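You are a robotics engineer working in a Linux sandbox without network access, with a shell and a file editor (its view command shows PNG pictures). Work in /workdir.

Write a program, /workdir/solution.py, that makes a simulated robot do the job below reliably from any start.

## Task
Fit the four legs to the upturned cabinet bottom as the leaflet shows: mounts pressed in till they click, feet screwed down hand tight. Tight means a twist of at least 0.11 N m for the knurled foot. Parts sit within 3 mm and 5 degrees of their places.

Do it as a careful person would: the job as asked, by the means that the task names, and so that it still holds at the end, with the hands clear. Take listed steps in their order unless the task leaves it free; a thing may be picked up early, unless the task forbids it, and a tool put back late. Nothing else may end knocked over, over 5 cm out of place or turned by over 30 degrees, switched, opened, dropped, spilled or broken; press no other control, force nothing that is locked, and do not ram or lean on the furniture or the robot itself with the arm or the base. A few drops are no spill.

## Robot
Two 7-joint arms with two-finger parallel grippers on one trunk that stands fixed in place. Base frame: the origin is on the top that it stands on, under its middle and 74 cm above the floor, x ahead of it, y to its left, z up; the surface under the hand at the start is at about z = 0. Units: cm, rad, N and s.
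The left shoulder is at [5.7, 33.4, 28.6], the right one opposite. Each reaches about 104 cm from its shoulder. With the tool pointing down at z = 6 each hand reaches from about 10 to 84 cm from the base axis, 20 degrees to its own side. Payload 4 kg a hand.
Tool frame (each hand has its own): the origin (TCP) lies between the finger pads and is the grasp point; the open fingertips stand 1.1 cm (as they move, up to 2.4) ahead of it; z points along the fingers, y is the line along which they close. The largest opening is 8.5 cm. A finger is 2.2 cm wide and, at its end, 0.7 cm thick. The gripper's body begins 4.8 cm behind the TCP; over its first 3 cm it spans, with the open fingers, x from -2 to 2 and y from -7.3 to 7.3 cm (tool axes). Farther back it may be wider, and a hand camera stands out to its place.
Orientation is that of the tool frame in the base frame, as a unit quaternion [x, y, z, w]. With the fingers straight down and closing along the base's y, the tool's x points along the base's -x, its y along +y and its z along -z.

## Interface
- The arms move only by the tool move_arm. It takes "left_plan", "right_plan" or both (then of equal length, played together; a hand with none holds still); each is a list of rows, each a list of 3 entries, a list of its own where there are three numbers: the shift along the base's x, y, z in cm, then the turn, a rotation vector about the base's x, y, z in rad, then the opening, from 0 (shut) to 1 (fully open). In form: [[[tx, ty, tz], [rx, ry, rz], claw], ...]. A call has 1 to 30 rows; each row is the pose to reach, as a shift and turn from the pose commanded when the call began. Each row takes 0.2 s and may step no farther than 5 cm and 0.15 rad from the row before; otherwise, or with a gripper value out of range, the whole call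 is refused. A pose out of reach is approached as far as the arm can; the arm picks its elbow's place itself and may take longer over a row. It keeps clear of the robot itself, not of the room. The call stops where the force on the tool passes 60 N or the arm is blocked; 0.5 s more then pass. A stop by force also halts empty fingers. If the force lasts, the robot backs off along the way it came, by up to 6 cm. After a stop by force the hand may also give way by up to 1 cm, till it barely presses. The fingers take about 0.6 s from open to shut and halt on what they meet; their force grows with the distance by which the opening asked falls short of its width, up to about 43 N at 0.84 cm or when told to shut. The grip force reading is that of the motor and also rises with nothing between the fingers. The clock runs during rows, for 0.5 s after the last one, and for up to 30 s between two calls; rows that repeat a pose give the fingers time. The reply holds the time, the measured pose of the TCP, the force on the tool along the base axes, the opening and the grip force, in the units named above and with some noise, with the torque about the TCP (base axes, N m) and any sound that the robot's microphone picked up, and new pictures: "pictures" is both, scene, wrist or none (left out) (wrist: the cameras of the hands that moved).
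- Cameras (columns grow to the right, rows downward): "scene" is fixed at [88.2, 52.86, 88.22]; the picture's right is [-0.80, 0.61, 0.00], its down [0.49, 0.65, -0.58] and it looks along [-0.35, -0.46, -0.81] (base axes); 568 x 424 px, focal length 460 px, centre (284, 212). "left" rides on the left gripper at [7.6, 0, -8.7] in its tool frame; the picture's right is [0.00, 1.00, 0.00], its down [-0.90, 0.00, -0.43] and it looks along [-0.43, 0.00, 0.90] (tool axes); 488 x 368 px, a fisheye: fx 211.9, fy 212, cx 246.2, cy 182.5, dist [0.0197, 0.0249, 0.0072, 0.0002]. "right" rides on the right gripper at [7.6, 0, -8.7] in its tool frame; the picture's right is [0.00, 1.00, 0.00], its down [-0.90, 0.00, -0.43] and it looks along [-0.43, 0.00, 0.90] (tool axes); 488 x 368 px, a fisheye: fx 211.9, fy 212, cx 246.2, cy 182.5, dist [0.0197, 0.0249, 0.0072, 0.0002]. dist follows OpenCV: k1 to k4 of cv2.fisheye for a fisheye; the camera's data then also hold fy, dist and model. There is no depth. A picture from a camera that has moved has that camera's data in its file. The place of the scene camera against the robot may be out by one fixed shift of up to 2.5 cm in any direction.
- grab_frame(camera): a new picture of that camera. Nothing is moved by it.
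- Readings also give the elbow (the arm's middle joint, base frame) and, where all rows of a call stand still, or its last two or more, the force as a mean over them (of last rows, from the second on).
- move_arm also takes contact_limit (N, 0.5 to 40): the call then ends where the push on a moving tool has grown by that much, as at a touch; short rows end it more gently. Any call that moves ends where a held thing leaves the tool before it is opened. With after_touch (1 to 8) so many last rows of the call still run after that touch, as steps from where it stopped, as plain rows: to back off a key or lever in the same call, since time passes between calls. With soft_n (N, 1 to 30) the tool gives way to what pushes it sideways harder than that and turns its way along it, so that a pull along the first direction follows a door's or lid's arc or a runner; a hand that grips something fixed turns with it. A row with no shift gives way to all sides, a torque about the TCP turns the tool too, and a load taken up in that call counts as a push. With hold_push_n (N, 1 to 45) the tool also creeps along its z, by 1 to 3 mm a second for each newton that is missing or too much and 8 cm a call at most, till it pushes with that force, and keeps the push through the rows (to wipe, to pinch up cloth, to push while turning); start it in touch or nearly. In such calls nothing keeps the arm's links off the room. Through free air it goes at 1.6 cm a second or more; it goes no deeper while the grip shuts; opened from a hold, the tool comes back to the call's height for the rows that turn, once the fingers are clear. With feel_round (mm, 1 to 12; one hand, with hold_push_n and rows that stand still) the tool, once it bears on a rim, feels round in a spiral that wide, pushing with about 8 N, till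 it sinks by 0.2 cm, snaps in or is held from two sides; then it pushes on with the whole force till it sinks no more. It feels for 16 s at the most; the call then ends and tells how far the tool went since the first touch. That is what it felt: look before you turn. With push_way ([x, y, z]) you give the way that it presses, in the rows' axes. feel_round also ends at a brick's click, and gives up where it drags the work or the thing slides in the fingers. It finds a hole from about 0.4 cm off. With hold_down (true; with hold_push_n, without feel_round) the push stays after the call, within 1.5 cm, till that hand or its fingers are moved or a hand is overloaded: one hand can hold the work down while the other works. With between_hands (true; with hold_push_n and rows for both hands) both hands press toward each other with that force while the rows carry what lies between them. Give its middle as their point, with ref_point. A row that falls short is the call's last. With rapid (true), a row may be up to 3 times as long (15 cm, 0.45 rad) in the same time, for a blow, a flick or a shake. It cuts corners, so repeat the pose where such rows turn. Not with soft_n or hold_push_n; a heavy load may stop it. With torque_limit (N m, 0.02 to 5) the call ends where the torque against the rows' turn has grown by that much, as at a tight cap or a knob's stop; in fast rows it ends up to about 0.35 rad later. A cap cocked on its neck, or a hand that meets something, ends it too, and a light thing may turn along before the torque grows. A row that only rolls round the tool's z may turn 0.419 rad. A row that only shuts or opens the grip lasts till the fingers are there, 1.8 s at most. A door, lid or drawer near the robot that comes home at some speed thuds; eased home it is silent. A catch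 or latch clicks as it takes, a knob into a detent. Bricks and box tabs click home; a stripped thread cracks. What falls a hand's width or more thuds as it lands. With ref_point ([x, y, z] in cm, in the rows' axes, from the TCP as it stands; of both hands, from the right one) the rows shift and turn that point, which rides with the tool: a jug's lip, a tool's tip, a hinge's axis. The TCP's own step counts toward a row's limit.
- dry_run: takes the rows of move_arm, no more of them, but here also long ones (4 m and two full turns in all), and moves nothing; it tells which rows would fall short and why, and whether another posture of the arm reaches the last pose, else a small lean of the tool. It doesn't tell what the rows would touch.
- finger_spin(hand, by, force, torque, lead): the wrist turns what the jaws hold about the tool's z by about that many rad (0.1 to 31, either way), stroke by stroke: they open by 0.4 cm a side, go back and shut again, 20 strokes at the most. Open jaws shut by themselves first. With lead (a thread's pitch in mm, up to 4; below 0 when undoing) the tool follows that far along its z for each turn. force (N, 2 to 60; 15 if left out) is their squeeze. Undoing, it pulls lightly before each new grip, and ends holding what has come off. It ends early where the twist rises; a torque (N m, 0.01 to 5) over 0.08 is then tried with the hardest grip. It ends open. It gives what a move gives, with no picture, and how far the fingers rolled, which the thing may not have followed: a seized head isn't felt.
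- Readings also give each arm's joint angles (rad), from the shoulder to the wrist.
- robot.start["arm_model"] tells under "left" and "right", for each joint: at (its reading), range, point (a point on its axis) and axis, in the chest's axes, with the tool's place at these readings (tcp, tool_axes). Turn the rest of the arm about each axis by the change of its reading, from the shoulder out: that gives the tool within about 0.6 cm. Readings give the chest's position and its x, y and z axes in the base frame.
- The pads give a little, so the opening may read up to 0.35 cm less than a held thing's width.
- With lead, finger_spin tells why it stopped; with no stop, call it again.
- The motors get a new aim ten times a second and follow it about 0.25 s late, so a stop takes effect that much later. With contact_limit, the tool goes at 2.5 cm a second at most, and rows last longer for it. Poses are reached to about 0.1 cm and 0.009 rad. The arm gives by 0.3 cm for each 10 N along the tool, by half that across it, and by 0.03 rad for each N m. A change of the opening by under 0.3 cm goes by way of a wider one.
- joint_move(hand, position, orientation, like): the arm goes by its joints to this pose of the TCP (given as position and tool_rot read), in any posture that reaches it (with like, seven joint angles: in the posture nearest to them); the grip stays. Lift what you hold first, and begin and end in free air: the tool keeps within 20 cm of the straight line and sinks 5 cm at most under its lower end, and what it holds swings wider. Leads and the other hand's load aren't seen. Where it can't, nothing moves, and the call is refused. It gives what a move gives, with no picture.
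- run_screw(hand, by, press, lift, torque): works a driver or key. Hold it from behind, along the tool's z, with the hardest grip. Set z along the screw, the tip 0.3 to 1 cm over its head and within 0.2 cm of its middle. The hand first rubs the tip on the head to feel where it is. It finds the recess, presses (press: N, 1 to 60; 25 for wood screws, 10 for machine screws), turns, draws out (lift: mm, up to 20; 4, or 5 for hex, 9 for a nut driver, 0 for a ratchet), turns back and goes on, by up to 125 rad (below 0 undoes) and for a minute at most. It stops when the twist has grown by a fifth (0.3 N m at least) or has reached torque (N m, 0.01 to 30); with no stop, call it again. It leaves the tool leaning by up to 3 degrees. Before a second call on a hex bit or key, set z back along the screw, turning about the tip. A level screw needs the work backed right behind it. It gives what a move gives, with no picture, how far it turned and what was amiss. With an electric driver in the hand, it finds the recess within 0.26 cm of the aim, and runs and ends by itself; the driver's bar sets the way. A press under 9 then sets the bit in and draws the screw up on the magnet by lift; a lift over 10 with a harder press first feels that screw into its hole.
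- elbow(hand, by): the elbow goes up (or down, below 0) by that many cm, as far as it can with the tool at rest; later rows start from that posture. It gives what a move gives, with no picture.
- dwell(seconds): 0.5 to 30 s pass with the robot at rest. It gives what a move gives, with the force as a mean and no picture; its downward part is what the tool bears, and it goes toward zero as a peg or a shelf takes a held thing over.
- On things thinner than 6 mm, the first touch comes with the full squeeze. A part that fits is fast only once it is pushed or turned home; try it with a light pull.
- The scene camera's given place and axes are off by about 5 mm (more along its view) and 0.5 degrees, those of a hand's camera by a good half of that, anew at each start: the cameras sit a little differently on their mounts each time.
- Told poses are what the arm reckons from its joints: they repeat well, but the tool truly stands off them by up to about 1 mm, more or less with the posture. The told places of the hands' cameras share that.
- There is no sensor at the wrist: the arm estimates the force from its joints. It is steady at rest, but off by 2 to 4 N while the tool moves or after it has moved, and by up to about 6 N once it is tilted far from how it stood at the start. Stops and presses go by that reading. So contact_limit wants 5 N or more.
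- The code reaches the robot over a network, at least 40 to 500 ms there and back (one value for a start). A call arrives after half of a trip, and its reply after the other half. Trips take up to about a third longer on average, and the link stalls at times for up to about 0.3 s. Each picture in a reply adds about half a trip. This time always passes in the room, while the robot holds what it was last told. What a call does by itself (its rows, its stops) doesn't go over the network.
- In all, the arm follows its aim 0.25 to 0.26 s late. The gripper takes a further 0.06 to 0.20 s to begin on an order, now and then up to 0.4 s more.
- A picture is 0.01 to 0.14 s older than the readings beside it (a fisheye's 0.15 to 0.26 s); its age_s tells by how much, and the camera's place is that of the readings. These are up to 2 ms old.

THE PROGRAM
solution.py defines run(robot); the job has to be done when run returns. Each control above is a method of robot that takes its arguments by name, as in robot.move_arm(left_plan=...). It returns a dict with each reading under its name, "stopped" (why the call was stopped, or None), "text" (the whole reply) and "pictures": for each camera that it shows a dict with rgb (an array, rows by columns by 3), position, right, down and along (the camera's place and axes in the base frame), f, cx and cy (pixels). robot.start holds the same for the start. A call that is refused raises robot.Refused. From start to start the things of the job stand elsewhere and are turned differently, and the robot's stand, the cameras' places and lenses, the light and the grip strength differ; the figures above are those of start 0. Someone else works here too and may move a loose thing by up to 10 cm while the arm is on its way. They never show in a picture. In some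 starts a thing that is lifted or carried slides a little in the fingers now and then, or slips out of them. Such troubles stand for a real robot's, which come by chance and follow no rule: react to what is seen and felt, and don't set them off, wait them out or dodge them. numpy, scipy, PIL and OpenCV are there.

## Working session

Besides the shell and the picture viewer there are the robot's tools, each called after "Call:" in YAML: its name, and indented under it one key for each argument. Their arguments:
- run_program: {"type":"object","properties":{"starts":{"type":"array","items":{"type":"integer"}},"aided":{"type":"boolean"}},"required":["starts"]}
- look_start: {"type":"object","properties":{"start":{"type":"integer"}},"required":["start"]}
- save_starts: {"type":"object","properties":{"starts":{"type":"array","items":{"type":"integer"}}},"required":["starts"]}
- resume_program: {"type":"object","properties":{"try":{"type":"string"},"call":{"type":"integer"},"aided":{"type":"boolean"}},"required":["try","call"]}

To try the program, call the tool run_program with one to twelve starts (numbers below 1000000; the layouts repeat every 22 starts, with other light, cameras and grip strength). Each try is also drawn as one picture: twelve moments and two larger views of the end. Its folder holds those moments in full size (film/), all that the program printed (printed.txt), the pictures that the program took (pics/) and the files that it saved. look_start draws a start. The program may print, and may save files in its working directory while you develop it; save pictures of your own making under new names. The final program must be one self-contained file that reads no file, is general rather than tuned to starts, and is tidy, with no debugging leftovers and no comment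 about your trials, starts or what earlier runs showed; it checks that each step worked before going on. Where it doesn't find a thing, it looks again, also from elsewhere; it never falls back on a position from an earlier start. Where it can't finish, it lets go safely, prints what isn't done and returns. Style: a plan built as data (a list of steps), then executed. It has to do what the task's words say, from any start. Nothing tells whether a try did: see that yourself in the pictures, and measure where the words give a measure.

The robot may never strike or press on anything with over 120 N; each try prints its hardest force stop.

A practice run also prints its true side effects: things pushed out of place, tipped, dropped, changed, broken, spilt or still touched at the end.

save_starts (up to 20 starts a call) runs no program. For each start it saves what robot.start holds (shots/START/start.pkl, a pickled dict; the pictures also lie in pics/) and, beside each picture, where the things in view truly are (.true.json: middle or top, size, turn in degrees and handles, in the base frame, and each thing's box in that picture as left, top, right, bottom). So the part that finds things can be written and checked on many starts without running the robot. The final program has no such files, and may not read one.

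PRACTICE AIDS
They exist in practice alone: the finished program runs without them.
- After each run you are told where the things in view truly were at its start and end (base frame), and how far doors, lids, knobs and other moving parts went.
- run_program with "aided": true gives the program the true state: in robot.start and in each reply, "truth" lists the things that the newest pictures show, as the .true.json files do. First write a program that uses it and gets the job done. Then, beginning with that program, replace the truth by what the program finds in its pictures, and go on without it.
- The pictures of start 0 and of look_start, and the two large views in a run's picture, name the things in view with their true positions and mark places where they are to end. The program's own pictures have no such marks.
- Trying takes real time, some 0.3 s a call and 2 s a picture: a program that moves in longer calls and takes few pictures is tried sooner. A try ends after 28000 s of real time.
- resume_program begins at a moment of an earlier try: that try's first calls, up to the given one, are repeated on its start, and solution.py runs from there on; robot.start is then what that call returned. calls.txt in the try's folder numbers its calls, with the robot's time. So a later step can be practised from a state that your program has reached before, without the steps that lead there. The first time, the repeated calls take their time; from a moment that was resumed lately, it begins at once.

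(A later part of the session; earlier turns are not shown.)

Call:
run_program:
  starts: [7011,7012,7013,7014,7015,7016,7017,7018,7019,7020,7021]

```text
start 7011: the program ran to its end; ended at 1901 s after 724 calls; force stops 0; side effects: none; picture: runs/040_start7011/film.png
truly, at the start (base frame, cm): cabinet leg middle [38.5, 35.9, 5.2], turned 157.0 degrees; cabinet leg middle [48.4, 45.7, 5.2], turned 178.0 degrees; cabinet leg middle [72.6, 16.7, 4.3], turned -155.0 degrees; cabinet leg middle [58.2, 32.7, 5.2], turned -31.0 degrees; leg mount middle [62.7, -22.0, 3.1], turned -180.0 degrees; leg mount middle [67.9, -39.7, 2.4], turned 53.0 degrees; leg mount middle [50.9, -22.0, 3.1], turned -180.0 degrees; leg mount middle [47.7, -32.5, 3.1], turned 93.0 degrees; knurled foot middle [31.6, -31.6, 2.0], turned -32.0 degrees; knurled foot middle [34.2, -23.0, 2.0], turned 88.0 degrees; knurled foot middle [68.6, 30.9, 2.9], turned -132.0 degrees; knurled foot middle [55.3, 44.4, 2.9], turned -49.0 degrees; cabinet bottom panel middle [53.0, 3.0, 1.8], turned 90.0 degrees; leg job board middle [53.5, 3.0, 1.9], turned 90.0 degrees; leg leaflet middle [22.4, 4.8, 13.3], turned 96.0 degrees
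truly, at the end (base frame, cm): cabinet leg middle [43.8, -8.2, 7.5], turned 88.0 degrees; cabinet leg middle [43.8, 14.2, 7.5], turned 178.0 degrees; cabinet leg middle [62.2, -8.2, 7.5], turned 178.0 degrees; cabinet leg middle [62.2, 14.2, 7.5], turned -92.0 degrees; leg mount middle [62.2, -8.2, 3.5], turned 90.0 degrees; leg mount middle [43.8, 14.2, 3.5], turned 90.0 degrees; leg mount middle [62.2, 14.2, 3.5], turned 90.0 degrees; leg mount middle [43.8, -8.2, 3.5], turned 90.0 degrees; knurled foot middle [43.8, -8.2, 11.1], turned 32.0 degrees; knurled foot middle [62.2, -8.2, 11.1], turned 116.0 degrees; knurled foot middle [62.2, 14.2, 11.1], turned -145.0 degrees; knurled foot middle [43.8, 14.2, 11.1], turned -50.0 degrees; crew t-shirt middle [41.9, -56.7, 4.6], its own corners (two of the hem, then the upper outer ends) [[28.6, -57.1, 0.6], [42.7, -55.2, 0.5], [32.4, -66.9, 0.8], [33.9, -51.2, 0.5]], the middle of its top edge [55.2, -59.9, 1.3], 14% lying open; washing tray middle [28.0, -58.5, 2.5], turned 90.0 degrees; crew t-shirt middle [14.1, -60.3, 4.6], its own corners (two of the hem, then the upper outer ends) [[27.4, -59.9, 0.6], [13.3, -61.8, 0.5], [23.6, -50.1, 0.8], [22.1, -65.8, 0.5]], the middle of its top edge [0.8, -57.1, 1.3], 14% lying open
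Foot 1 is down and bore a twist of 0.16 N m.
Foot 2 is down and bore a twist of 0.20 N m.
Foot 3 is down and bore a twist of 0.21 N m.
Foot 4 is down and bore a twist of 0.19 N m.
All four legs are fitted.

start 7012: the program ran to its end; ended at 1764 s after 718 calls; force stops 0; side effects: none; picture: runs/040_start7012/film.png
truly, at the start (base frame, cm): cabinet leg middle [37.2, 35.5, 5.2], turned -62.0 degrees; cabinet leg middle [69.1, 36.7, 5.2], turned 115.0 degrees; cabinet leg middle [48.0, 44.0, 5.2], turned -109.0 degrees; cabinet leg middle [52.8, 31.4, 5.2], turned -52.0 degrees; leg mount middle [60.8, -21.6, 3.1], turned 74.0 degrees; leg mount middle [70.6, -30.7, 2.4], turned -74.0 degrees; leg mount middle [50.9, -22.0, 3.1], turned 180.0 degrees; leg mount middle [49.2, -37.6, 2.9], turned -33.0 degrees; knurled foot middle [39.4, -37.3, 2.9], turned -84.0 degrees; knurled foot middle [32.1, -22.8, 2.0], turned -108.0 degrees; knurled foot middle [41.2, 27.5, 3.0], turned 88.0 degrees; knurled foot middle [57.1, 45.7, 2.9], turned -92.0 degrees; leg leaflet middle [23.1, 5.1, 13.3], turned 91.0 degrees; cabinet bottom panel middle [53.0, 3.0, 1.8], turned 90.0 degrees; leg job board middle [53.5, 3.0, 1.9], turned 90.0 degrees
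truly, at the end (base frame, cm): cabinet leg middle [43.8, -8.2, 7.5], turned -93.0 degrees; cabinet leg middle [62.2, 14.2, 7.5], turned 88.0 degrees; cabinet leg middle [43.8, 14.2, 7.5], turned 178.0 degrees; cabinet leg middle [62.2, -8.2, 7.5], turned -93.0 degrees; leg mount middle [62.2, -8.2, 3.5], turned 90.0 degrees; leg mount middle [43.8, 14.2, 3.5], turned -90.0 degrees; leg mount middle [62.2, 14.2, 3.5], turned 90.0 degrees; leg mount middle [43.8, -8.2, 3.5], turned -90.0 degrees; knurled foot middle [43.8, -8.2, 11.1], turned -102.0 degrees; knurled foot middle [62.2, -8.2, 11.1], turned -122.0 degrees; knurled foot middle [62.2, 14.2, 11.1], turned 55.0 degrees; knurled foot middle [43.8, 14.2, 11.1], turned -124.0 degrees; crew t-shirt middle [41.9, -56.7, 4.6], its own corners (two of the hem, then the upper outer ends) [[28.6, -57.1, 0.6], [42.7, -55.2, 0.5], [32.4, -66.9, 0.8], [33.9, -51.2, 0.5]], the middle of its top edge [55.2, -59.9, 1.3], 14% lying open; washing tray middle [28.0, -58.5, 2.5], turned 90.0 degrees; crew t-shirt middle [14.1, -60.3, 4.6], its own corners (two of the hem, then the upper outer ends) [[27.3, -60.0, 0.6], [13.3, -61.8, 0.5], [23.6, -50.1, 0.8], [22.1, -65.9, 0.5]], the middle of its top edge [0.8, -57.1, 1.3], 14% lying open
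Foot 1 is down and bore a twist of 0.21 N m.
Foot 2 is down and bore a twist of 0.20 N m.
Foot 3 is down and bore a twist of 0.21 N m.
Foot 4 is down and bore a twist of 0.16 N m.
All four legs are fitted.

start 7013: the program ran to its end; ended at 1620 s after 673 calls; force stops 0; side effects: none; picture: runs/040_start7013/film.png
truly, at the start (base frame, cm): cabinet leg middle [29.5, 26.0, 4.3], turned -96.0 degrees; cabinet leg middle [64.3, 21.6, 5.2], turned -176.0 degrees; cabinet leg middle [48.5, 27.8, 5.2], turned 83.0 degrees; cabinet leg middle [45.3, 40.7, 5.2], turned -54.0 degrees; leg mount middle [46.8, -28.0, 3.1], turned 105.0 degrees; leg mount middle [67.3, -32.5, 2.0], turned 77.0 degrees; leg mount middle [58.1, -43.1, 2.9], turned -56.0 degrees; leg mount middle [45.9, -36.5, 3.1], turned 180.0 degrees; knurled foot middle [27.7, -28.8, 2.0], turned -71.0 degrees; knurled foot middle [35.9, -43.6, 2.9], turned -163.0 degrees; knurled foot middle [36.6, 20.9, 3.0], turned 86.0 degrees; knurled foot middle [57.4, 39.8, 2.9], turned 150.0 degrees; cabinet bottom panel middle [48.0, -2.0, 1.8], turned 90.0 degrees; leg job board middle [48.5, -2.0, 1.9], turned 90.0 degrees; leg leaflet middle [18.8, -0.1, 13.3], turned 88.0 degrees
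truly, at the end (base frame, cm): cabinet leg middle [38.8, -13.2, 7.5], turned -93.0 degrees; cabinet leg middle [57.2, -13.2, 7.5], turned -93.0 degrees; cabinet leg middle [57.2, 9.2, 7.5], turned 87.0 degrees; cabinet leg middle [38.8, 9.2, 7.5], turned -93.0 degrees; leg mount middle [57.2, -13.2, 3.5], turned 90.0 degrees; leg mount middle [57.2, 9.2, 3.5], turned 90.0 degrees; leg mount middle [38.8, 9.2, 3.5], turned -90.0 degrees; leg mount middle [38.8, -13.2, 3.5], turned 90.0 degrees; knurled foot middle [57.2, -13.2, 11.1], turned -28.0 degrees; knurled foot middle [38.8, -13.2, 11.1], turned -164.0 degrees; knurled foot middle [57.2, 9.2, 11.1], turned 13.0 degrees; knurled foot middle [38.8, 9.2, 11.1], turned 121.0 degrees; crew t-shirt middle [36.9, -61.7, 4.6], its own corners (two of the hem, then the upper outer ends) [[23.6, -62.1, 0.6], [37.7, -60.2, 0.5], [27.4, -71.9, 0.8], [28.9, -56.2, 0.5]], the middle of its top edge [50.2, -64.9, 1.3], 14% lying open; washing tray middle [23.0, -63.5, 2.5], turned 90.0 degrees
Foot 1 is down and bore a twist of 0.21 N m.
Foot 2 is down and bore a twist of 0.20 N m.
Foot 3 is down and bore a twist of 0.21 N m.
Foot 4 is down and bore a twist of 0.20 N m.
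All four legs are fitted.

start 7014: the program ran to its end; ended at 1881 s after 820 calls; force stops 0; side effects: none; picture: runs/040_start7014/film.png
truly, at the start (base frame, cm): cabinet leg middle [67.6, 9.4, 4.3], turned 67.0 degrees; cabinet leg middle [53.8, 41.0, 5.2], turned 56.0 degrees; cabinet leg middle [23.2, 23.0, 1.6], turned 92.0 degrees; cabinet leg middle [46.2, 41.1, 5.2], turned 127.0 degrees; leg mount middle [57.7, -27.0, 3.1], turned 180.0 degrees; leg mount middle [59.2, -32.8, 2.8], turned 0.0 degrees; leg mount middle [45.9, -27.0, 3.1], turned 180.0 degrees; leg mount middle [59.9, -46.2, 2.4], turned -117.0 degrees; knurled foot middle [29.0, -34.2, 2.0], turned 15.0 degrees; knurled foot middle [38.1, -42.9, 2.9], turned -10.0 degrees; knurled foot middle [45.6, 24.3, 2.9], turned -177.0 degrees; knurled foot middle [38.4, 41.0, 2.9], turned 75.0 degrees; cabinet bottom panel middle [48.0, -2.0, 1.8], turned 90.0 degrees; leg job board middle [48.5, -2.0, 1.9], turned 90.0 degrees; leg leaflet middle [18.3, -3.5, 13.3], turned 94.0 degrees
truly, at the end (base frame, cm): cabinet leg middle [57.2, -13.2, 7.5], turned -92.0 degrees; cabinet leg middle [57.2, 9.2, 7.5], turned -3.0 degrees; cabinet leg middle [38.8, -13.2, 7.5], turned -2.0 degrees; cabinet leg middle [38.8, 9.2, 7.5], turned 87.0 degrees; leg mount middle [57.2, -13.2, 3.5], turned 90.0 degrees; leg mount middle [38.8, -13.2, 3.5], turned -90.0 degrees; leg mount middle [57.2, 9.2, 3.5], turned 90.0 degrees; leg mount middle [38.8, 9.2, 3.5], turned -90.0 degrees; knurled foot middle [57.2, -13.2, 11.1], turned 53.0 degrees; knurled foot middle [38.8, -13.2, 11.1], turned 57.0 degrees; knurled foot middle [57.2, 9.2, 11.1], turned 171.0 degrees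; knurled foot middle [38.8, 9.2, 11.1], turned 34.0 degrees; crew t-shirt middle [36.9, -61.7, 4.6], its own corners (two of the hem, then the upper outer ends) [[23.6, -62.1, 0.6], [37.7, -60.2, 0.5], [27.4, -71.9, 0.8], [28.9, -56.2, 0.5]], the middle of its top edge [50.2, -64.9, 1.3], 14% lying open; washing tray middle [23.0, -63.5, 2.5], turned 90.0 degrees
Foot 1 is down and bore a twist of 0.20 N m.
Foot 2 is down and bore a twist of 0.16 N m.
screw on foot 3: the foot slipped out of the right hand
Foot 3 is down and bore a twist of 0.19 N m.
Foot 4 is down and bore a twist of 0.20 N m.
All four legs are fitted.

start 7015: the program ran to its end; ended at 2031 s after 898 calls; force stops 0; side effects: none; picture: runs/040_start7015/film.png
truly, at the start (base frame, cm): cabinet leg middle [68.0, 43.3, 5.2], turned 15.0 degrees; cabinet leg middle [53.4, 42.0, 5.2], turned -85.0 degrees; cabinet leg middle [70.1, 34.4, 5.2], turned -132.0 degrees; cabinet leg middle [73.7, 19.1, 4.3], turned 141.0 degrees; leg mount middle [64.7, -40.1, 2.4], turned 142.0 degrees; leg mount middle [62.5, -27.0, 2.9], turned 165.0 degrees; leg mount middle [30.8, -32.8, 2.0], turned 134.0 degrees; leg mount middle [50.9, -31.5, 3.1], turned 180.0 degrees; knurled foot middle [67.2, -18.6, 2.9], turned 176.0 degrees; knurled foot middle [43.9, -22.3, 3.0], turned -126.0 degrees; knurled foot middle [45.2, 31.7, 2.9], turned 106.0 degrees; knurled foot middle [34.6, 29.9, 1.9], turned 74.0 degrees; leg leaflet middle [21.0, -2.1, 13.3], turned 98.0 degrees; cabinet bottom panel middle [53.0, 3.0, 1.8], turned 90.0 degrees; leg job board middle [53.5, 3.0, 1.9], turned 90.0 degrees
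truly, at the end (base frame, cm): cabinet leg middle [43.8, 14.2, 7.5], turned -3.0 degrees; cabinet leg middle [43.8, -8.2, 7.5], turned 177.0 degrees; cabinet leg middle [62.2, 14.2, 7.5], turned 177.0 degrees; cabinet leg middle [62.2, -8.2, 7.5], turned 88.0 degrees; leg mount middle [43.8, 14.2, 3.5], turned 90.0 degrees; leg mount middle [62.2, -8.2, 3.5], turned 90.0 degrees; leg mount middle [43.8, -8.2, 3.5], turned 90.0 degrees; leg mount middle [62.2, 14.2, 3.5], turned 90.0 degrees; knurled foot middle [62.2, -8.2, 11.1], turned 143.0 degrees; knurled foot middle [43.8, -8.2, 11.1], turned 68.0 degrees; knurled foot middle [62.2, 14.2, 11.1], turned 164.0 degrees; knurled foot middle [43.8, 14.2, 11.1], turned -142.0 degrees; crew t-shirt middle [41.9, -56.7, 4.6], its own corners (two of the hem, then the upper outer ends) [[28.6, -57.1, 0.6], [42.7, -55.2, 0.5], [32.4, -66.9, 0.8], [33.9, -51.2, 0.5]], the middle of its top edge [55.2, -59.9, 1.3], 14% lying open; washing tray middle [28.0, -58.5, 2.5], turned 90.0 degrees; crew t-shirt middle [14.1, -60.3, 4.6], its own corners (two of the hem, then the upper outer ends) [[27.4, -59.9, 0.6], [13.3, -61.8, 0.5], [23.6, -50.1, 0.8], [22.1, -65.8, 0.5]], the middle of its top edge [0.8, -57.1, 1.3], 14% lying open
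Foot 1 is down and bore a twist of 0.15 N m.
Foot 2 is down and bore a twist of 0.20 N m.
screw on foot 3: the foot is no longer where it was
Foot 3 is down and bore a twist of 0.17 N m.
Foot 4 is down and bore a twist of 0.21 N m.
All four legs are fitted.

start 7016: the program ran to its end; ended at 1665 s after 712 calls; force stops 0; side effects: none; picture: runs/040_start7016/film.png
truly, at the start (base frame, cm): cabinet leg middle [60.4, 31.8, 5.2], turned 137.0 degrees; cabinet leg middle [58.0, 44.4, 5.2], turned -140.0 degrees; cabinet leg middle [70.2, 34.5, 5.2], turned 96.0 degrees; cabinet leg middle [68.7, 44.5, 5.2], turned -5.0 degrees; leg mount middle [71.1, -23.3, 2.4], turned -66.0 degrees; leg mount middle [62.7, -31.5, 3.1], turned 180.0 degrees; leg mount middle [53.5, -21.9, 3.1], turned 122.0 degrees; leg mount middle [50.9, -31.5, 3.1], turned 180.0 degrees; knurled foot middle [30.7, -24.6, 2.0], turned -118.0 degrees; knurled foot middle [32.8, -35.7, 2.0], turned -93.0 degrees; knurled foot middle [40.9, 45.5, 2.9], turned 167.0 degrees; knurled foot middle [41.6, 36.2, 3.0], turned -11.0 degrees; cabinet bottom panel middle [53.0, 3.0, 1.8], turned 90.0 degrees; leg job board middle [53.5, 3.0, 1.9], turned 90.0 degrees; leg leaflet middle [21.1, 3.4, 13.3], turned 97.0 degrees
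truly, at the end (base frame, cm): cabinet leg middle [62.2, -8.2, 7.5], turned 88.0 degrees; cabinet leg middle [43.8, -8.2, 7.5], turned 178.0 degrees; cabinet leg middle [62.2, 14.2, 7.5], turned 87.0 degrees; cabinet leg middle [43.8, 14.2, 7.5], turned -92.0 degrees; leg mount middle [62.2, 14.2, 3.5], turned -90.0 degrees; leg mount middle [43.8, 14.2, 3.5], turned 90.0 degrees; leg mount middle [62.2, -8.2, 3.5], turned 90.0 degrees; leg mount middle [43.8, -8.2, 3.5], turned 90.0 degrees; knurled foot middle [62.2, -8.2, 11.1], turned -121.0 degrees; knurled foot middle [43.8, -8.2, 11.1], turned -28.0 degrees; knurled foot middle [43.8, 14.2, 11.1], turned 135.0 degrees; knurled foot middle [62.2, 14.2, 11.1], turned -46.0 degrees; crew t-shirt middle [41.9, -56.7, 4.6], its own corners (two of the hem, then the upper outer ends) [[28.6, -57.1, 0.6], [42.7, -55.2, 0.5], [32.4, -66.9, 0.8], [33.9, -51.2, 0.5]], the middle of its top edge [55.2, -59.9, 1.3], 14% lying open; washing tray middle [28.0, -58.5, 2.5], turned 90.0 degrees; crew t-shirt middle [14.1, -60.3, 4.6], its own corners (two of the hem, then the upper outer ends) [[27.3, -60.0, 0.6], [13.3, -61.8, 0.5], [23.6, -50.1, 0.8], [22.1, -65.9, 0.5]], the middle of its top edge [0.8, -57.1, 1.3], 14% lying open
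Foot 1 is down and bore a twist of 0.21 N m.
Foot 2 is down and bore a twist of 0.20 N m.
Foot 3 is down and bore a twist of 0.20 N m.
Foot 4 is down and bore a twist of 0.17 N m.
All four legs are fitted.

start 7017: the program ran to its end; ended at 2194 s after 898 calls; force stops 0; side effects: none; picture: runs/040_start7017/film.png
truly, at the start (base frame, cm): cabinet leg middle [67.4, 27.1, 4.3], turned 123.0 degrees; cabinet leg middle [58.5, 26.6, 5.2], turned -133.0 degrees; cabinet leg middle [65.3, 4.5, 5.2], turned -156.0 degrees; cabinet leg middle [45.4, 39.7, 5.2], turned -108.0 degrees; leg mount middle [47.3, -40.7, 2.8], turned 15.0 degrees; leg mount middle [65.2, -28.9, 2.4], turned 24.0 degrees; leg mount middle [45.9, -27.0, 3.1], turned 180.0 degrees; leg mount middle [61.4, -45.3, 2.4], turned 87.0 degrees; knurled foot middle [26.2, -34.2, 2.0], turned -119.0 degrees; knurled foot middle [35.5, -36.5, 3.1], turned 90.0 degrees; knurled foot middle [31.9, 32.7, 2.9], turned -79.0 degrees; knurled foot middle [32.5, 24.0, 2.9], turned 21.0 degrees; cabinet bottom panel middle [48.0, -2.0, 1.8], turned 90.0 degrees; leg job board middle [48.5, -2.0, 1.9], turned 90.0 degrees; leg leaflet middle [18.2, -2.8, 13.3], turned 93.0 degrees; crew t-shirt middle [36.9, -61.7, 4.6], its own corners (two of the hem, then the upper outer ends) [[23.6, -62.1, 0.6], [37.7, -60.2, 0.5], [27.4, -71.9, 0.8], [28.9, -56.2, 0.5]], the middle of its top edge [50.2, -64.9, 1.3], 14% lying open
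truly, at the end (base frame, cm): cabinet leg middle [57.2, 9.2, 7.5], turned 88.0 degrees; cabinet leg middle [57.2, -13.2, 7.5], turned -2.0 degrees; cabinet leg middle [38.8, 9.2, 7.5], turned 178.0 degrees; cabinet leg middle [38.8, -13.2, 7.5], turned 177.0 degrees; leg mount middle [38.8, -13.2, 3.5], turned -90.0 degrees; leg mount middle [57.2, -13.2, 3.5], turned 90.0 degrees; leg mount middle [57.2, 9.2, 3.5], turned 90.0 degrees; leg mount middle [38.8, 9.2, 3.5], turned 90.0 degrees; knurled foot middle [38.8, -13.2, 11.1], turned -66.0 degrees; knurled foot middle [57.2, -13.2, 11.1], turned 144.0 degrees; knurled foot middle [38.8, 9.2, 11.1], turned -108.0 degrees; knurled foot middle [57.2, 9.2, 11.1], turned 15.0 degrees; crew t-shirt middle [36.9, -61.7, 4.6], its own corners (two of the hem, then the upper outer ends) [[23.6, -62.1, 0.6], [37.7, -60.2, 0.5], [27.4, -71.9, 0.8], [28.9, -56.2, 0.5]], the middle of its top edge [50.2, -64.9, 1.3], 14% lying open; washing tray middle [23.0, -63.5, 2.5], turned 90.0 degrees
Foot 1 is down and bore a twist of 0.16 N m.
Foot 2 is down and bore a twist of 0.20 N m.
Foot 3 is down and bore a twist of 0.20 N m.
Foot 4 is down and bore a twist of 0.20 N m.
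All four legs are fitted.

start 7018: the program ran to its end; ended at 1868 s after 791 calls; force stops 0; side effects: none; picture: runs/040_start7018/film.png
truly, at the start (base frame, cm): cabinet leg middle [37.4, 31.0, 5.2], turned 36.0 degrees; cabinet leg middle [63.3, 30.8, 5.2], turned 87.0 degrees; cabinet leg middle [68.6, 23.7, 5.2], turned 92.0 degrees; cabinet leg middle [47.0, 46.4, 5.2], turned 87.0 degrees; leg mount middle [71.0, -23.1, 2.0], turned -89.0 degrees; leg mount middle [69.9, -33.5, 2.9], turned 85.0 degrees; leg mount middle [54.1, -27.4, 2.8], turned -12.0 degrees; leg mount middle [51.4, -37.9, 2.9], turned 1.0 degrees; knurled foot middle [40.5, -22.0, 3.1], turned 90.0 degrees; knurled foot middle [33.9, -26.8, 2.0], turned 0.0 degrees; knurled foot middle [51.0, 38.9, 2.9], turned -39.0 degrees; knurled foot middle [36.7, 41.5, 2.9], turned -62.0 degrees; cabinet bottom panel middle [53.0, 3.0, 1.8], turned 90.0 degrees; leg job board middle [53.5, 3.0, 1.9], turned 90.0 degrees; leg leaflet middle [20.5, 4.2, 13.3], turned 89.0 degrees
truly, at the end (base frame, cm): cabinet leg middle [43.8, -8.2, 7.5], turned -2.0 degrees; cabinet leg middle [62.2, 14.2, 7.5], turned 88.0 degrees; cabinet leg middle [62.2, -8.2, 7.5], turned 88.0 degrees; cabinet leg middle [43.8, 14.2, 7.5], turned 88.0 degrees; leg mount middle [62.2, -8.2, 3.5], turned -90.0 degrees; leg mount middle [43.8, 14.2, 3.5], turned 90.0 degrees; leg mount middle [62.2, 14.2, 3.5], turned -90.0 degrees; leg mount middle [43.8, -8.2, 3.5], turned -90.0 degrees; knurled foot middle [62.2, -8.2, 11.1], turned 118.0 degrees; knurled foot middle [43.8, -8.2, 11.1], turned 30.0 degrees; knurled foot middle [62.2, 14.2, 11.1], turned -54.0 degrees; knurled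 foot middle [43.8, 14.2, 11.1], turned -107.0 degrees; crew t-shirt middle [41.9, -56.7, 4.6], its own corners (two of the hem, then the upper outer ends) [[28.6, -57.1, 0.6], [42.7, -55.2, 0.5], [32.4, -66.9, 0.8], [33.9, -51.2, 0.5]], the middle of its top edge [55.2, -59.9, 1.3], 14% lying open; washing tray middle [28.0, -58.5, 2.5], turned 90.0 degrees; crew t-shirt middle [14.1, -60.3, 4.6], its own corners (two of the hem, then the upper outer ends) [[27.4, -59.9, 0.6], [13.3, -61.8, 0.5], [23.6, -50.1, 0.8], [22.1, -65.8, 0.5]], the middle of its top edge [0.8, -57.1, 1.3], 14% lying open
Foot 1 is down and bore a twist of 0.18 N m.
Foot 2 is down and bore a twist of 0.20 N m.
screw on foot 3: the foot is no longer where it was
Foot 3 is down and bore a twist of 0.15 N m.
Foot 4 is down and bore a twist of 0.21 N m.
All four legs are fitted.

start 7019: the program ran to its end; ended at 2051 s after 892 calls; force stops 0; side effects: none; picture: runs/040_start7019/film.png
truly, at the start (base frame, cm): cabinet leg middle [44.4, 38.6, 5.2], turned 121.0 degrees; cabinet leg middle [55.6, 40.4, 5.2], turned -74.0 degrees; cabinet leg middle [32.8, 24.8, 4.3], turned 70.0 degrees; cabinet leg middle [72.8, 4.8, 4.3], turned 17.0 degrees; leg mount middle [70.1, -26.0, 2.4], turned 113.0 degrees; leg mount middle [63.5, -42.4, 2.9], turned -115.0 degrees; leg mount middle [50.9, -27.0, 3.1], turned 180.0 degrees; leg mount middle [48.7, -42.4, 2.9], turned 105.0 degrees; knurled foot middle [32.4, -31.8, 2.0], turned 172.0 degrees; knurled foot middle [38.6, -43.6, 2.9], turned 68.0 degrees; knurled foot middle [58.8, 21.4, 2.9], turned -95.0 degrees; knurled foot middle [66.6, 39.7, 2.9], turned 88.0 degrees; leg leaflet middle [20.6, -3.8, 13.3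], turned 80.0 degrees; crew t-shirt middle [41.9, -61.7, 4.6], its own corners (two of the hem, then the upper outer ends) [[28.6, -62.1, 0.6], [42.7, -60.2, 0.5], [32.4, -71.9, 0.8], [33.9, -56.2, 0.5]], the middle of its top edge [55.2, -64.9, 1.3], 14% lying open; cabinet bottom panel middle [53.0, -2.0, 1.8], turned 90.0 degrees; leg job board middle [53.5, -2.0, 1.9], turned 90.0 degrees
truly, at the end (base frame, cm): cabinet leg middle [43.8, -13.2, 7.5], turned 88.0 degrees; cabinet leg middle [62.2, 9.2, 7.5], turned -93.0 degrees; cabinet leg middle [43.8, 9.2, 7.5], turned 87.0 degrees; cabinet leg middle [62.2, -13.2, 7.5], turned -93.0 degrees; leg mount middle [62.2, -13.2, 3.5], turned 90.0 degrees; leg mount middle [43.8, 9.2, 3.5], turned -90.0 degrees; leg mount middle [62.2, 9.2, 3.5], turned 90.0 degrees; leg mount middle [43.8, -13.2, 3.5], turned 90.0 degrees; knurled foot middle [62.2, -13.2, 11.1], turned -144.0 degrees; knurled foot middle [43.8, -13.2, 11.1], turned 68.0 degrees; knurled foot middle [43.8, 9.2, 11.1], turned -89.0 degrees; knurled foot middle [62.2, 9.2, 11.1], turned 56.0 degrees; crew t-shirt middle [41.9, -61.7, 4.6], its own corners (two of the hem, then the upper outer ends) [[28.6, -62.1, 0.6], [42.7, -60.2, 0.5], [32.4, -71.9, 0.8], [33.9, -56.2, 0.5]], the middle of its top edge [55.2, -64.9, 1.3], 14% lying open; washing tray middle [28.0, -63.5, 2.5], turned 90.0 degrees; crew t-shirt middle [14.1, -65.3, 4.6], its own corners (two of the hem, then the upper outer ends) [[27.3, -65.0, 0.6], [13.3, -66.8, 0.5], [23.6, -55.1, 0.8], [22.1, -70.9, 0.5]], the middle of its top edge [0.8, -62.1, 1.3], 14% lying open
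put in leg 4: no loose leg is to be seen that a hand can take
screw on foot 1: the fingers met something on the way to the foot
Foot 1 is down and bore a twist of 0.20 N m.
Foot 2 is down and bore a twist of 0.20 N m.
Foot 3 is down and bore a twist of 0.22 N m.
Foot 4 is down and bore a twist of 0.20 N m.
All four legs are fitted.

start 7020: the program ran to its end; ended at 1926 s after 782 calls; force stops 0; side effects: none; picture: runs/040_start7020/film.png
truly, at the start (base frame, cm): cabinet leg middle [68.9, 19.8, 5.2], turned -109.0 degrees; cabinet leg middle [68.5, 34.6, 5.2], turned 92.0 degrees; cabinet leg middle [28.4, 31.8, 1.6], turned 80.0 degrees; cabinet leg middle [42.5, 39.3, 5.2], turned 150.0 degrees; leg mount middle [71.3, -11.0, 2.0], turned -89.0 degrees; leg mount middle [66.2, -36.7, 3.1], turned -54.0 degrees; leg mount middle [50.9, -27.0, 3.1], turned 180.0 degrees; leg mount middle [48.8, -35.8, 3.1], turned -70.0 degrees; knurled foot middle [40.5, -27.0, 3.1], turned 90.0 degrees; knurled foot middle [37.1, -36.6, 3.0], turned -152.0 degrees; knurled foot middle [58.6, 31.7, 2.9], turned -83.0 degrees; knurled foot middle [46.8, 28.0, 3.0], turned 33.0 degrees; cabinet bottom panel middle [53.0, -2.0, 1.8], turned 90.0 degrees; leg job board middle [53.5, -2.0, 1.9], turned 90.0 degrees; leg leaflet middle [24.7, -3.7, 13.3], turned 90.0 degrees
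truly, at the end (base frame, cm): cabinet leg middle [62.2, -13.2, 7.5], turned -92.0 degrees; cabinet leg middle [62.2, 9.2, 7.5], turned 87.0 degrees; cabinet leg middle [43.8, -13.2, 7.5], turned -2.0 degrees; cabinet leg middle [43.8, 9.2, 7.5], turned 88.0 degrees; leg mount middle [62.2, -13.2, 3.5], turned -90.0 degrees; leg mount middle [43.8, 9.2, 3.5], turned -90.0 degrees; leg mount middle [62.2, 9.2, 3.5], turned 90.0 degrees; leg mount middle [43.8, -13.2, 3.5], turned -90.0 degrees; knurled foot middle [62.2, -13.2, 11.1], turned 35.0 degrees; knurled foot middle [43.8, -13.2, 11.1], turned -139.0 degrees; knurled foot middle [62.2, 9.2, 11.1], turned -122.0 degrees; knurled foot middle [43.8, 9.2, 11.1], turned 66.0 degrees; crew t-shirt middle [41.9, -61.7, 4.6], its own corners (two of the hem, then the upper outer ends) [[28.6, -62.1, 0.6], [42.7, -60.2, 0.5], [32.4, -71.9, 0.8], [33.9, -56.2, 0.5]], the middle of its top edge [55.2, -64.9, 1.3], 14% lying open; washing tray middle [28.0, -63.5, 2.5], turned 90.0 degrees; crew t-shirt middle [14.1, -65.3, 4.6], its own corners (two of the hem, then the upper outer ends) [[27.3, -65.0, 0.6], [13.3, -66.8, 0.5], [23.6, -55.1, 0.8], [22.1, -70.9, 0.5]], the middle of its top edge [0.8, -62.1, 1.3], 14% lying open
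put in leg 3: the left arm fell short
Foot 1 is down and bore a twist of 0.17 N m.
Foot 2 is down and bore a twist of 0.22 N m.
Foot 3 is down and bore a twist of 0.21 N m.
Foot 4 is down and bore a twist of 0.20 N m.
All four legs are fitted.

start 7021: the program ran to its end; ended at 1869 s after 794 calls; force stops 0; side effects: none; picture: runs/040_start7021/film.png
truly, at the start (base frame, cm): cabinet leg middle [73.3, 3.4, 4.3], turned 83.0 degrees; cabinet leg middle [70.2, 20.7, 5.2], turned 39.0 degrees; cabinet leg middle [70.3, 29.9, 5.2], turned 45.0 degrees; cabinet leg middle [38.9, 30.2, 5.2], turned 144.0 degrees; leg mount middle [71.7, -27.0, 2.2], turned -73.0 degrees; leg mount middle [62.7, -40.1, 2.8], turned -175.0 degrees; leg mount middle [61.4, -27.7, 3.1], turned 85.0 degrees; leg mount middle [50.9, -36.5, 3.1], turned 180.0 degrees; knurled foot middle [33.5, -27.7, 1.9], turned -136.0 degrees; knurled foot middle [34.4, -40.9, 2.0], turned -54.0 degrees; knurled foot middle [43.3, 39.4, 2.9], turned -25.0 degrees; knurled foot middle [52.2, 39.8, 2.9], turned -117.0 degrees; leg leaflet middle [25.2, -2.0, 13.3], turned 90.0 degrees; cabinet bottom panel middle [53.0, -2.0, 1.8], turned 90.0 degrees; leg job board middle [53.5, -2.0, 1.9], turned 90.0 degrees
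truly, at the end (base frame, cm): cabinet leg middle [62.2, -13.2, 7.5], turned -2.0 degrees; cabinet leg middle [62.2, 9.2, 7.5], turned -3.0 degrees; cabinet leg middle [43.8, 9.2, 7.5], turned -1.0 degrees; cabinet leg middle [43.8, -13.2, 7.5], turned 87.0 degrees; leg mount middle [62.2, 9.2, 3.5], turned 90.0 degrees; leg mount middle [43.8, 9.2, 3.5], turned -89.0 degrees; leg mount middle [62.2, -13.2, 3.5], turned 90.0 degrees; leg mount middle [43.8, -13.2, 3.5], turned 90.0 degrees; knurled foot middle [62.2, -13.2, 11.1], turned 119.0 degrees; knurled foot middle [43.8, -13.2, 11.1], turned 2.0 degrees; knurled foot middle [43.8, 9.2, 11.1], turned -73.0 degrees; knurled foot middle [62.2, 9.2, 11.1], turned -153.0 degrees; crew t-shirt middle [41.9, -61.7, 4.6], its own corners (two of the hem, then the upper outer ends) [[28.6, -62.1, 0.6], [42.7, -60.2, 0.5], [32.4, -71.9, 0.8], [33.9, -56.2, 0.5]], the middle of its top edge [55.2, -64.9, 1.3], 14% lying open; washing tray middle [28.0, -63.5, 2.5], turned 90.0 degrees; crew t-shirt middle [14.1, -65.3, 4.6], its own corners (two of the hem, then the upper outer ends) [[27.3, -65.0, 0.6], [13.3, -66.8, 0.5], [23.6, -55.1, 0.8], [22.1, -70.9, 0.5]], the middle of its top edge [0.8, -62.1, 1.3], 14% lying open
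Foot 1 is down and bore a twist of 0.21 N m.
Foot 2 is down and bore a twist of 0.22 N m.
Foot 3 is down and bore a twist of 0.20 N m.
Foot 4 is down and bore a twist of 0.15 N m.
All four legs are fitted.
```

View /workdir/runs/040_start7019/film.png

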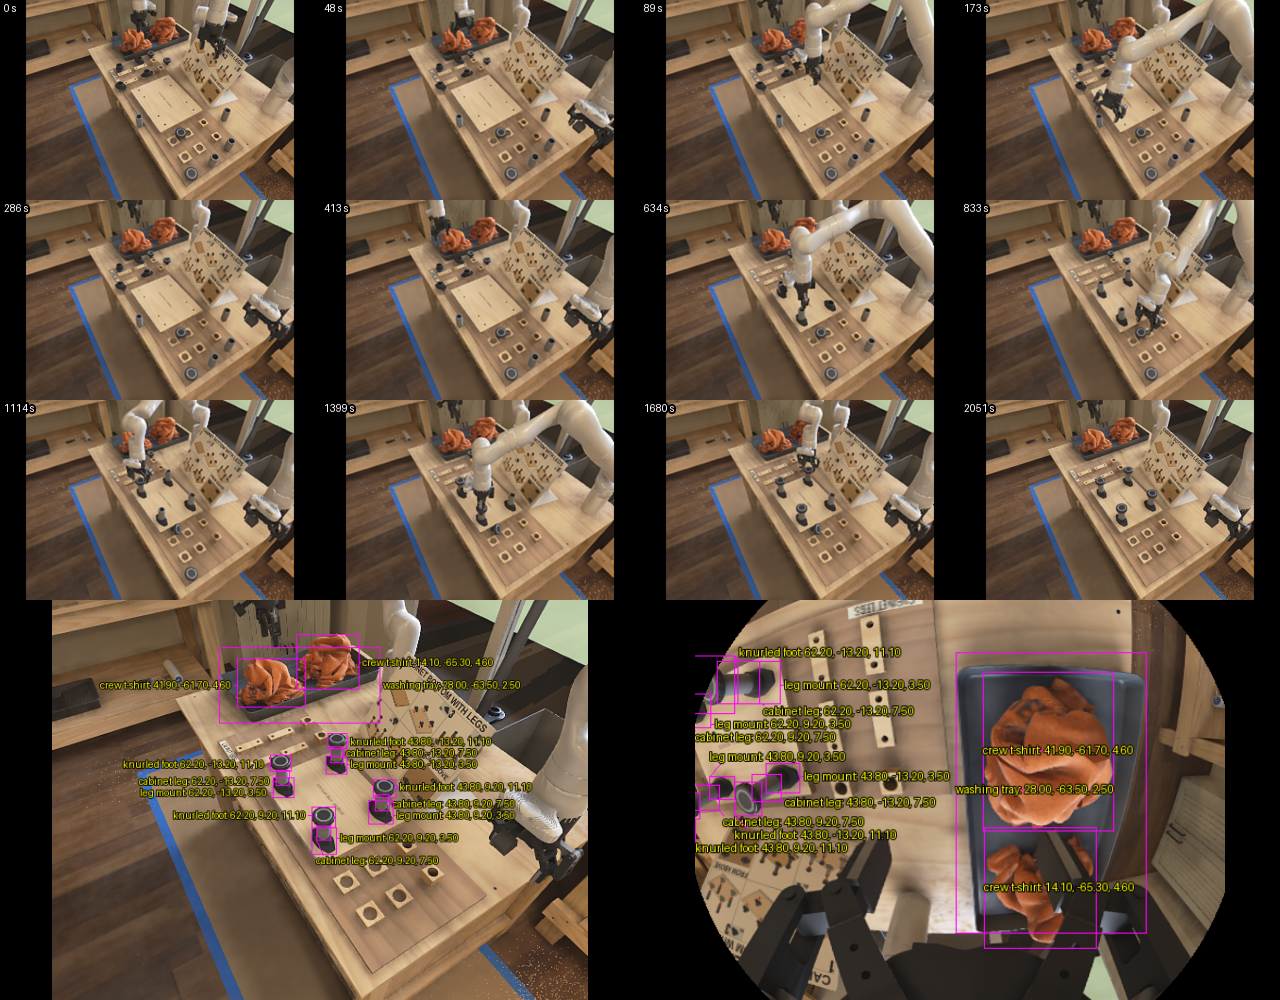

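```bash
cd /workdir; cmp solution.py dev/final_v10.py && cmp solution.py runs/040_start7021/solution.py && echo same; grep -n -i -E "trial|start [0-9]|debug|TODO|\brun [0-9]" solution.py; tail -22 solution.py
```

```text
same
568:        def misses(trial):
569:            return np.concatenate([((view.project(apply(trial, points)) - found) * normals).sum(1)


def attempt(job, name, calls):
    """Make the calls, and tell whether all went well. Whatever goes wrong, the robot must get to let go."""
    try:
        for action, *arguments in calls:
            action(job, *arguments)
        return True
    except Exception as trouble:
        print(f'{name}: {trouble}')
        return False


def run(robot):
    job, plan = Job(robot), make_plan()
    for index, (name, calls) in enumerate(plan):
        if not attempt(job, name, calls) and not any(attempt(job, name, [(Job.recover,), *calls]) for _ in range(6)):
            for action in (Job.empty_hands, Job.clear_hands):
                attempt(job, 'let go', [(action,)])
            print('Not done: ' + '; '.join(name for name, _ in plan[index:]))
            return
    print('All four legs are fitted.')
```

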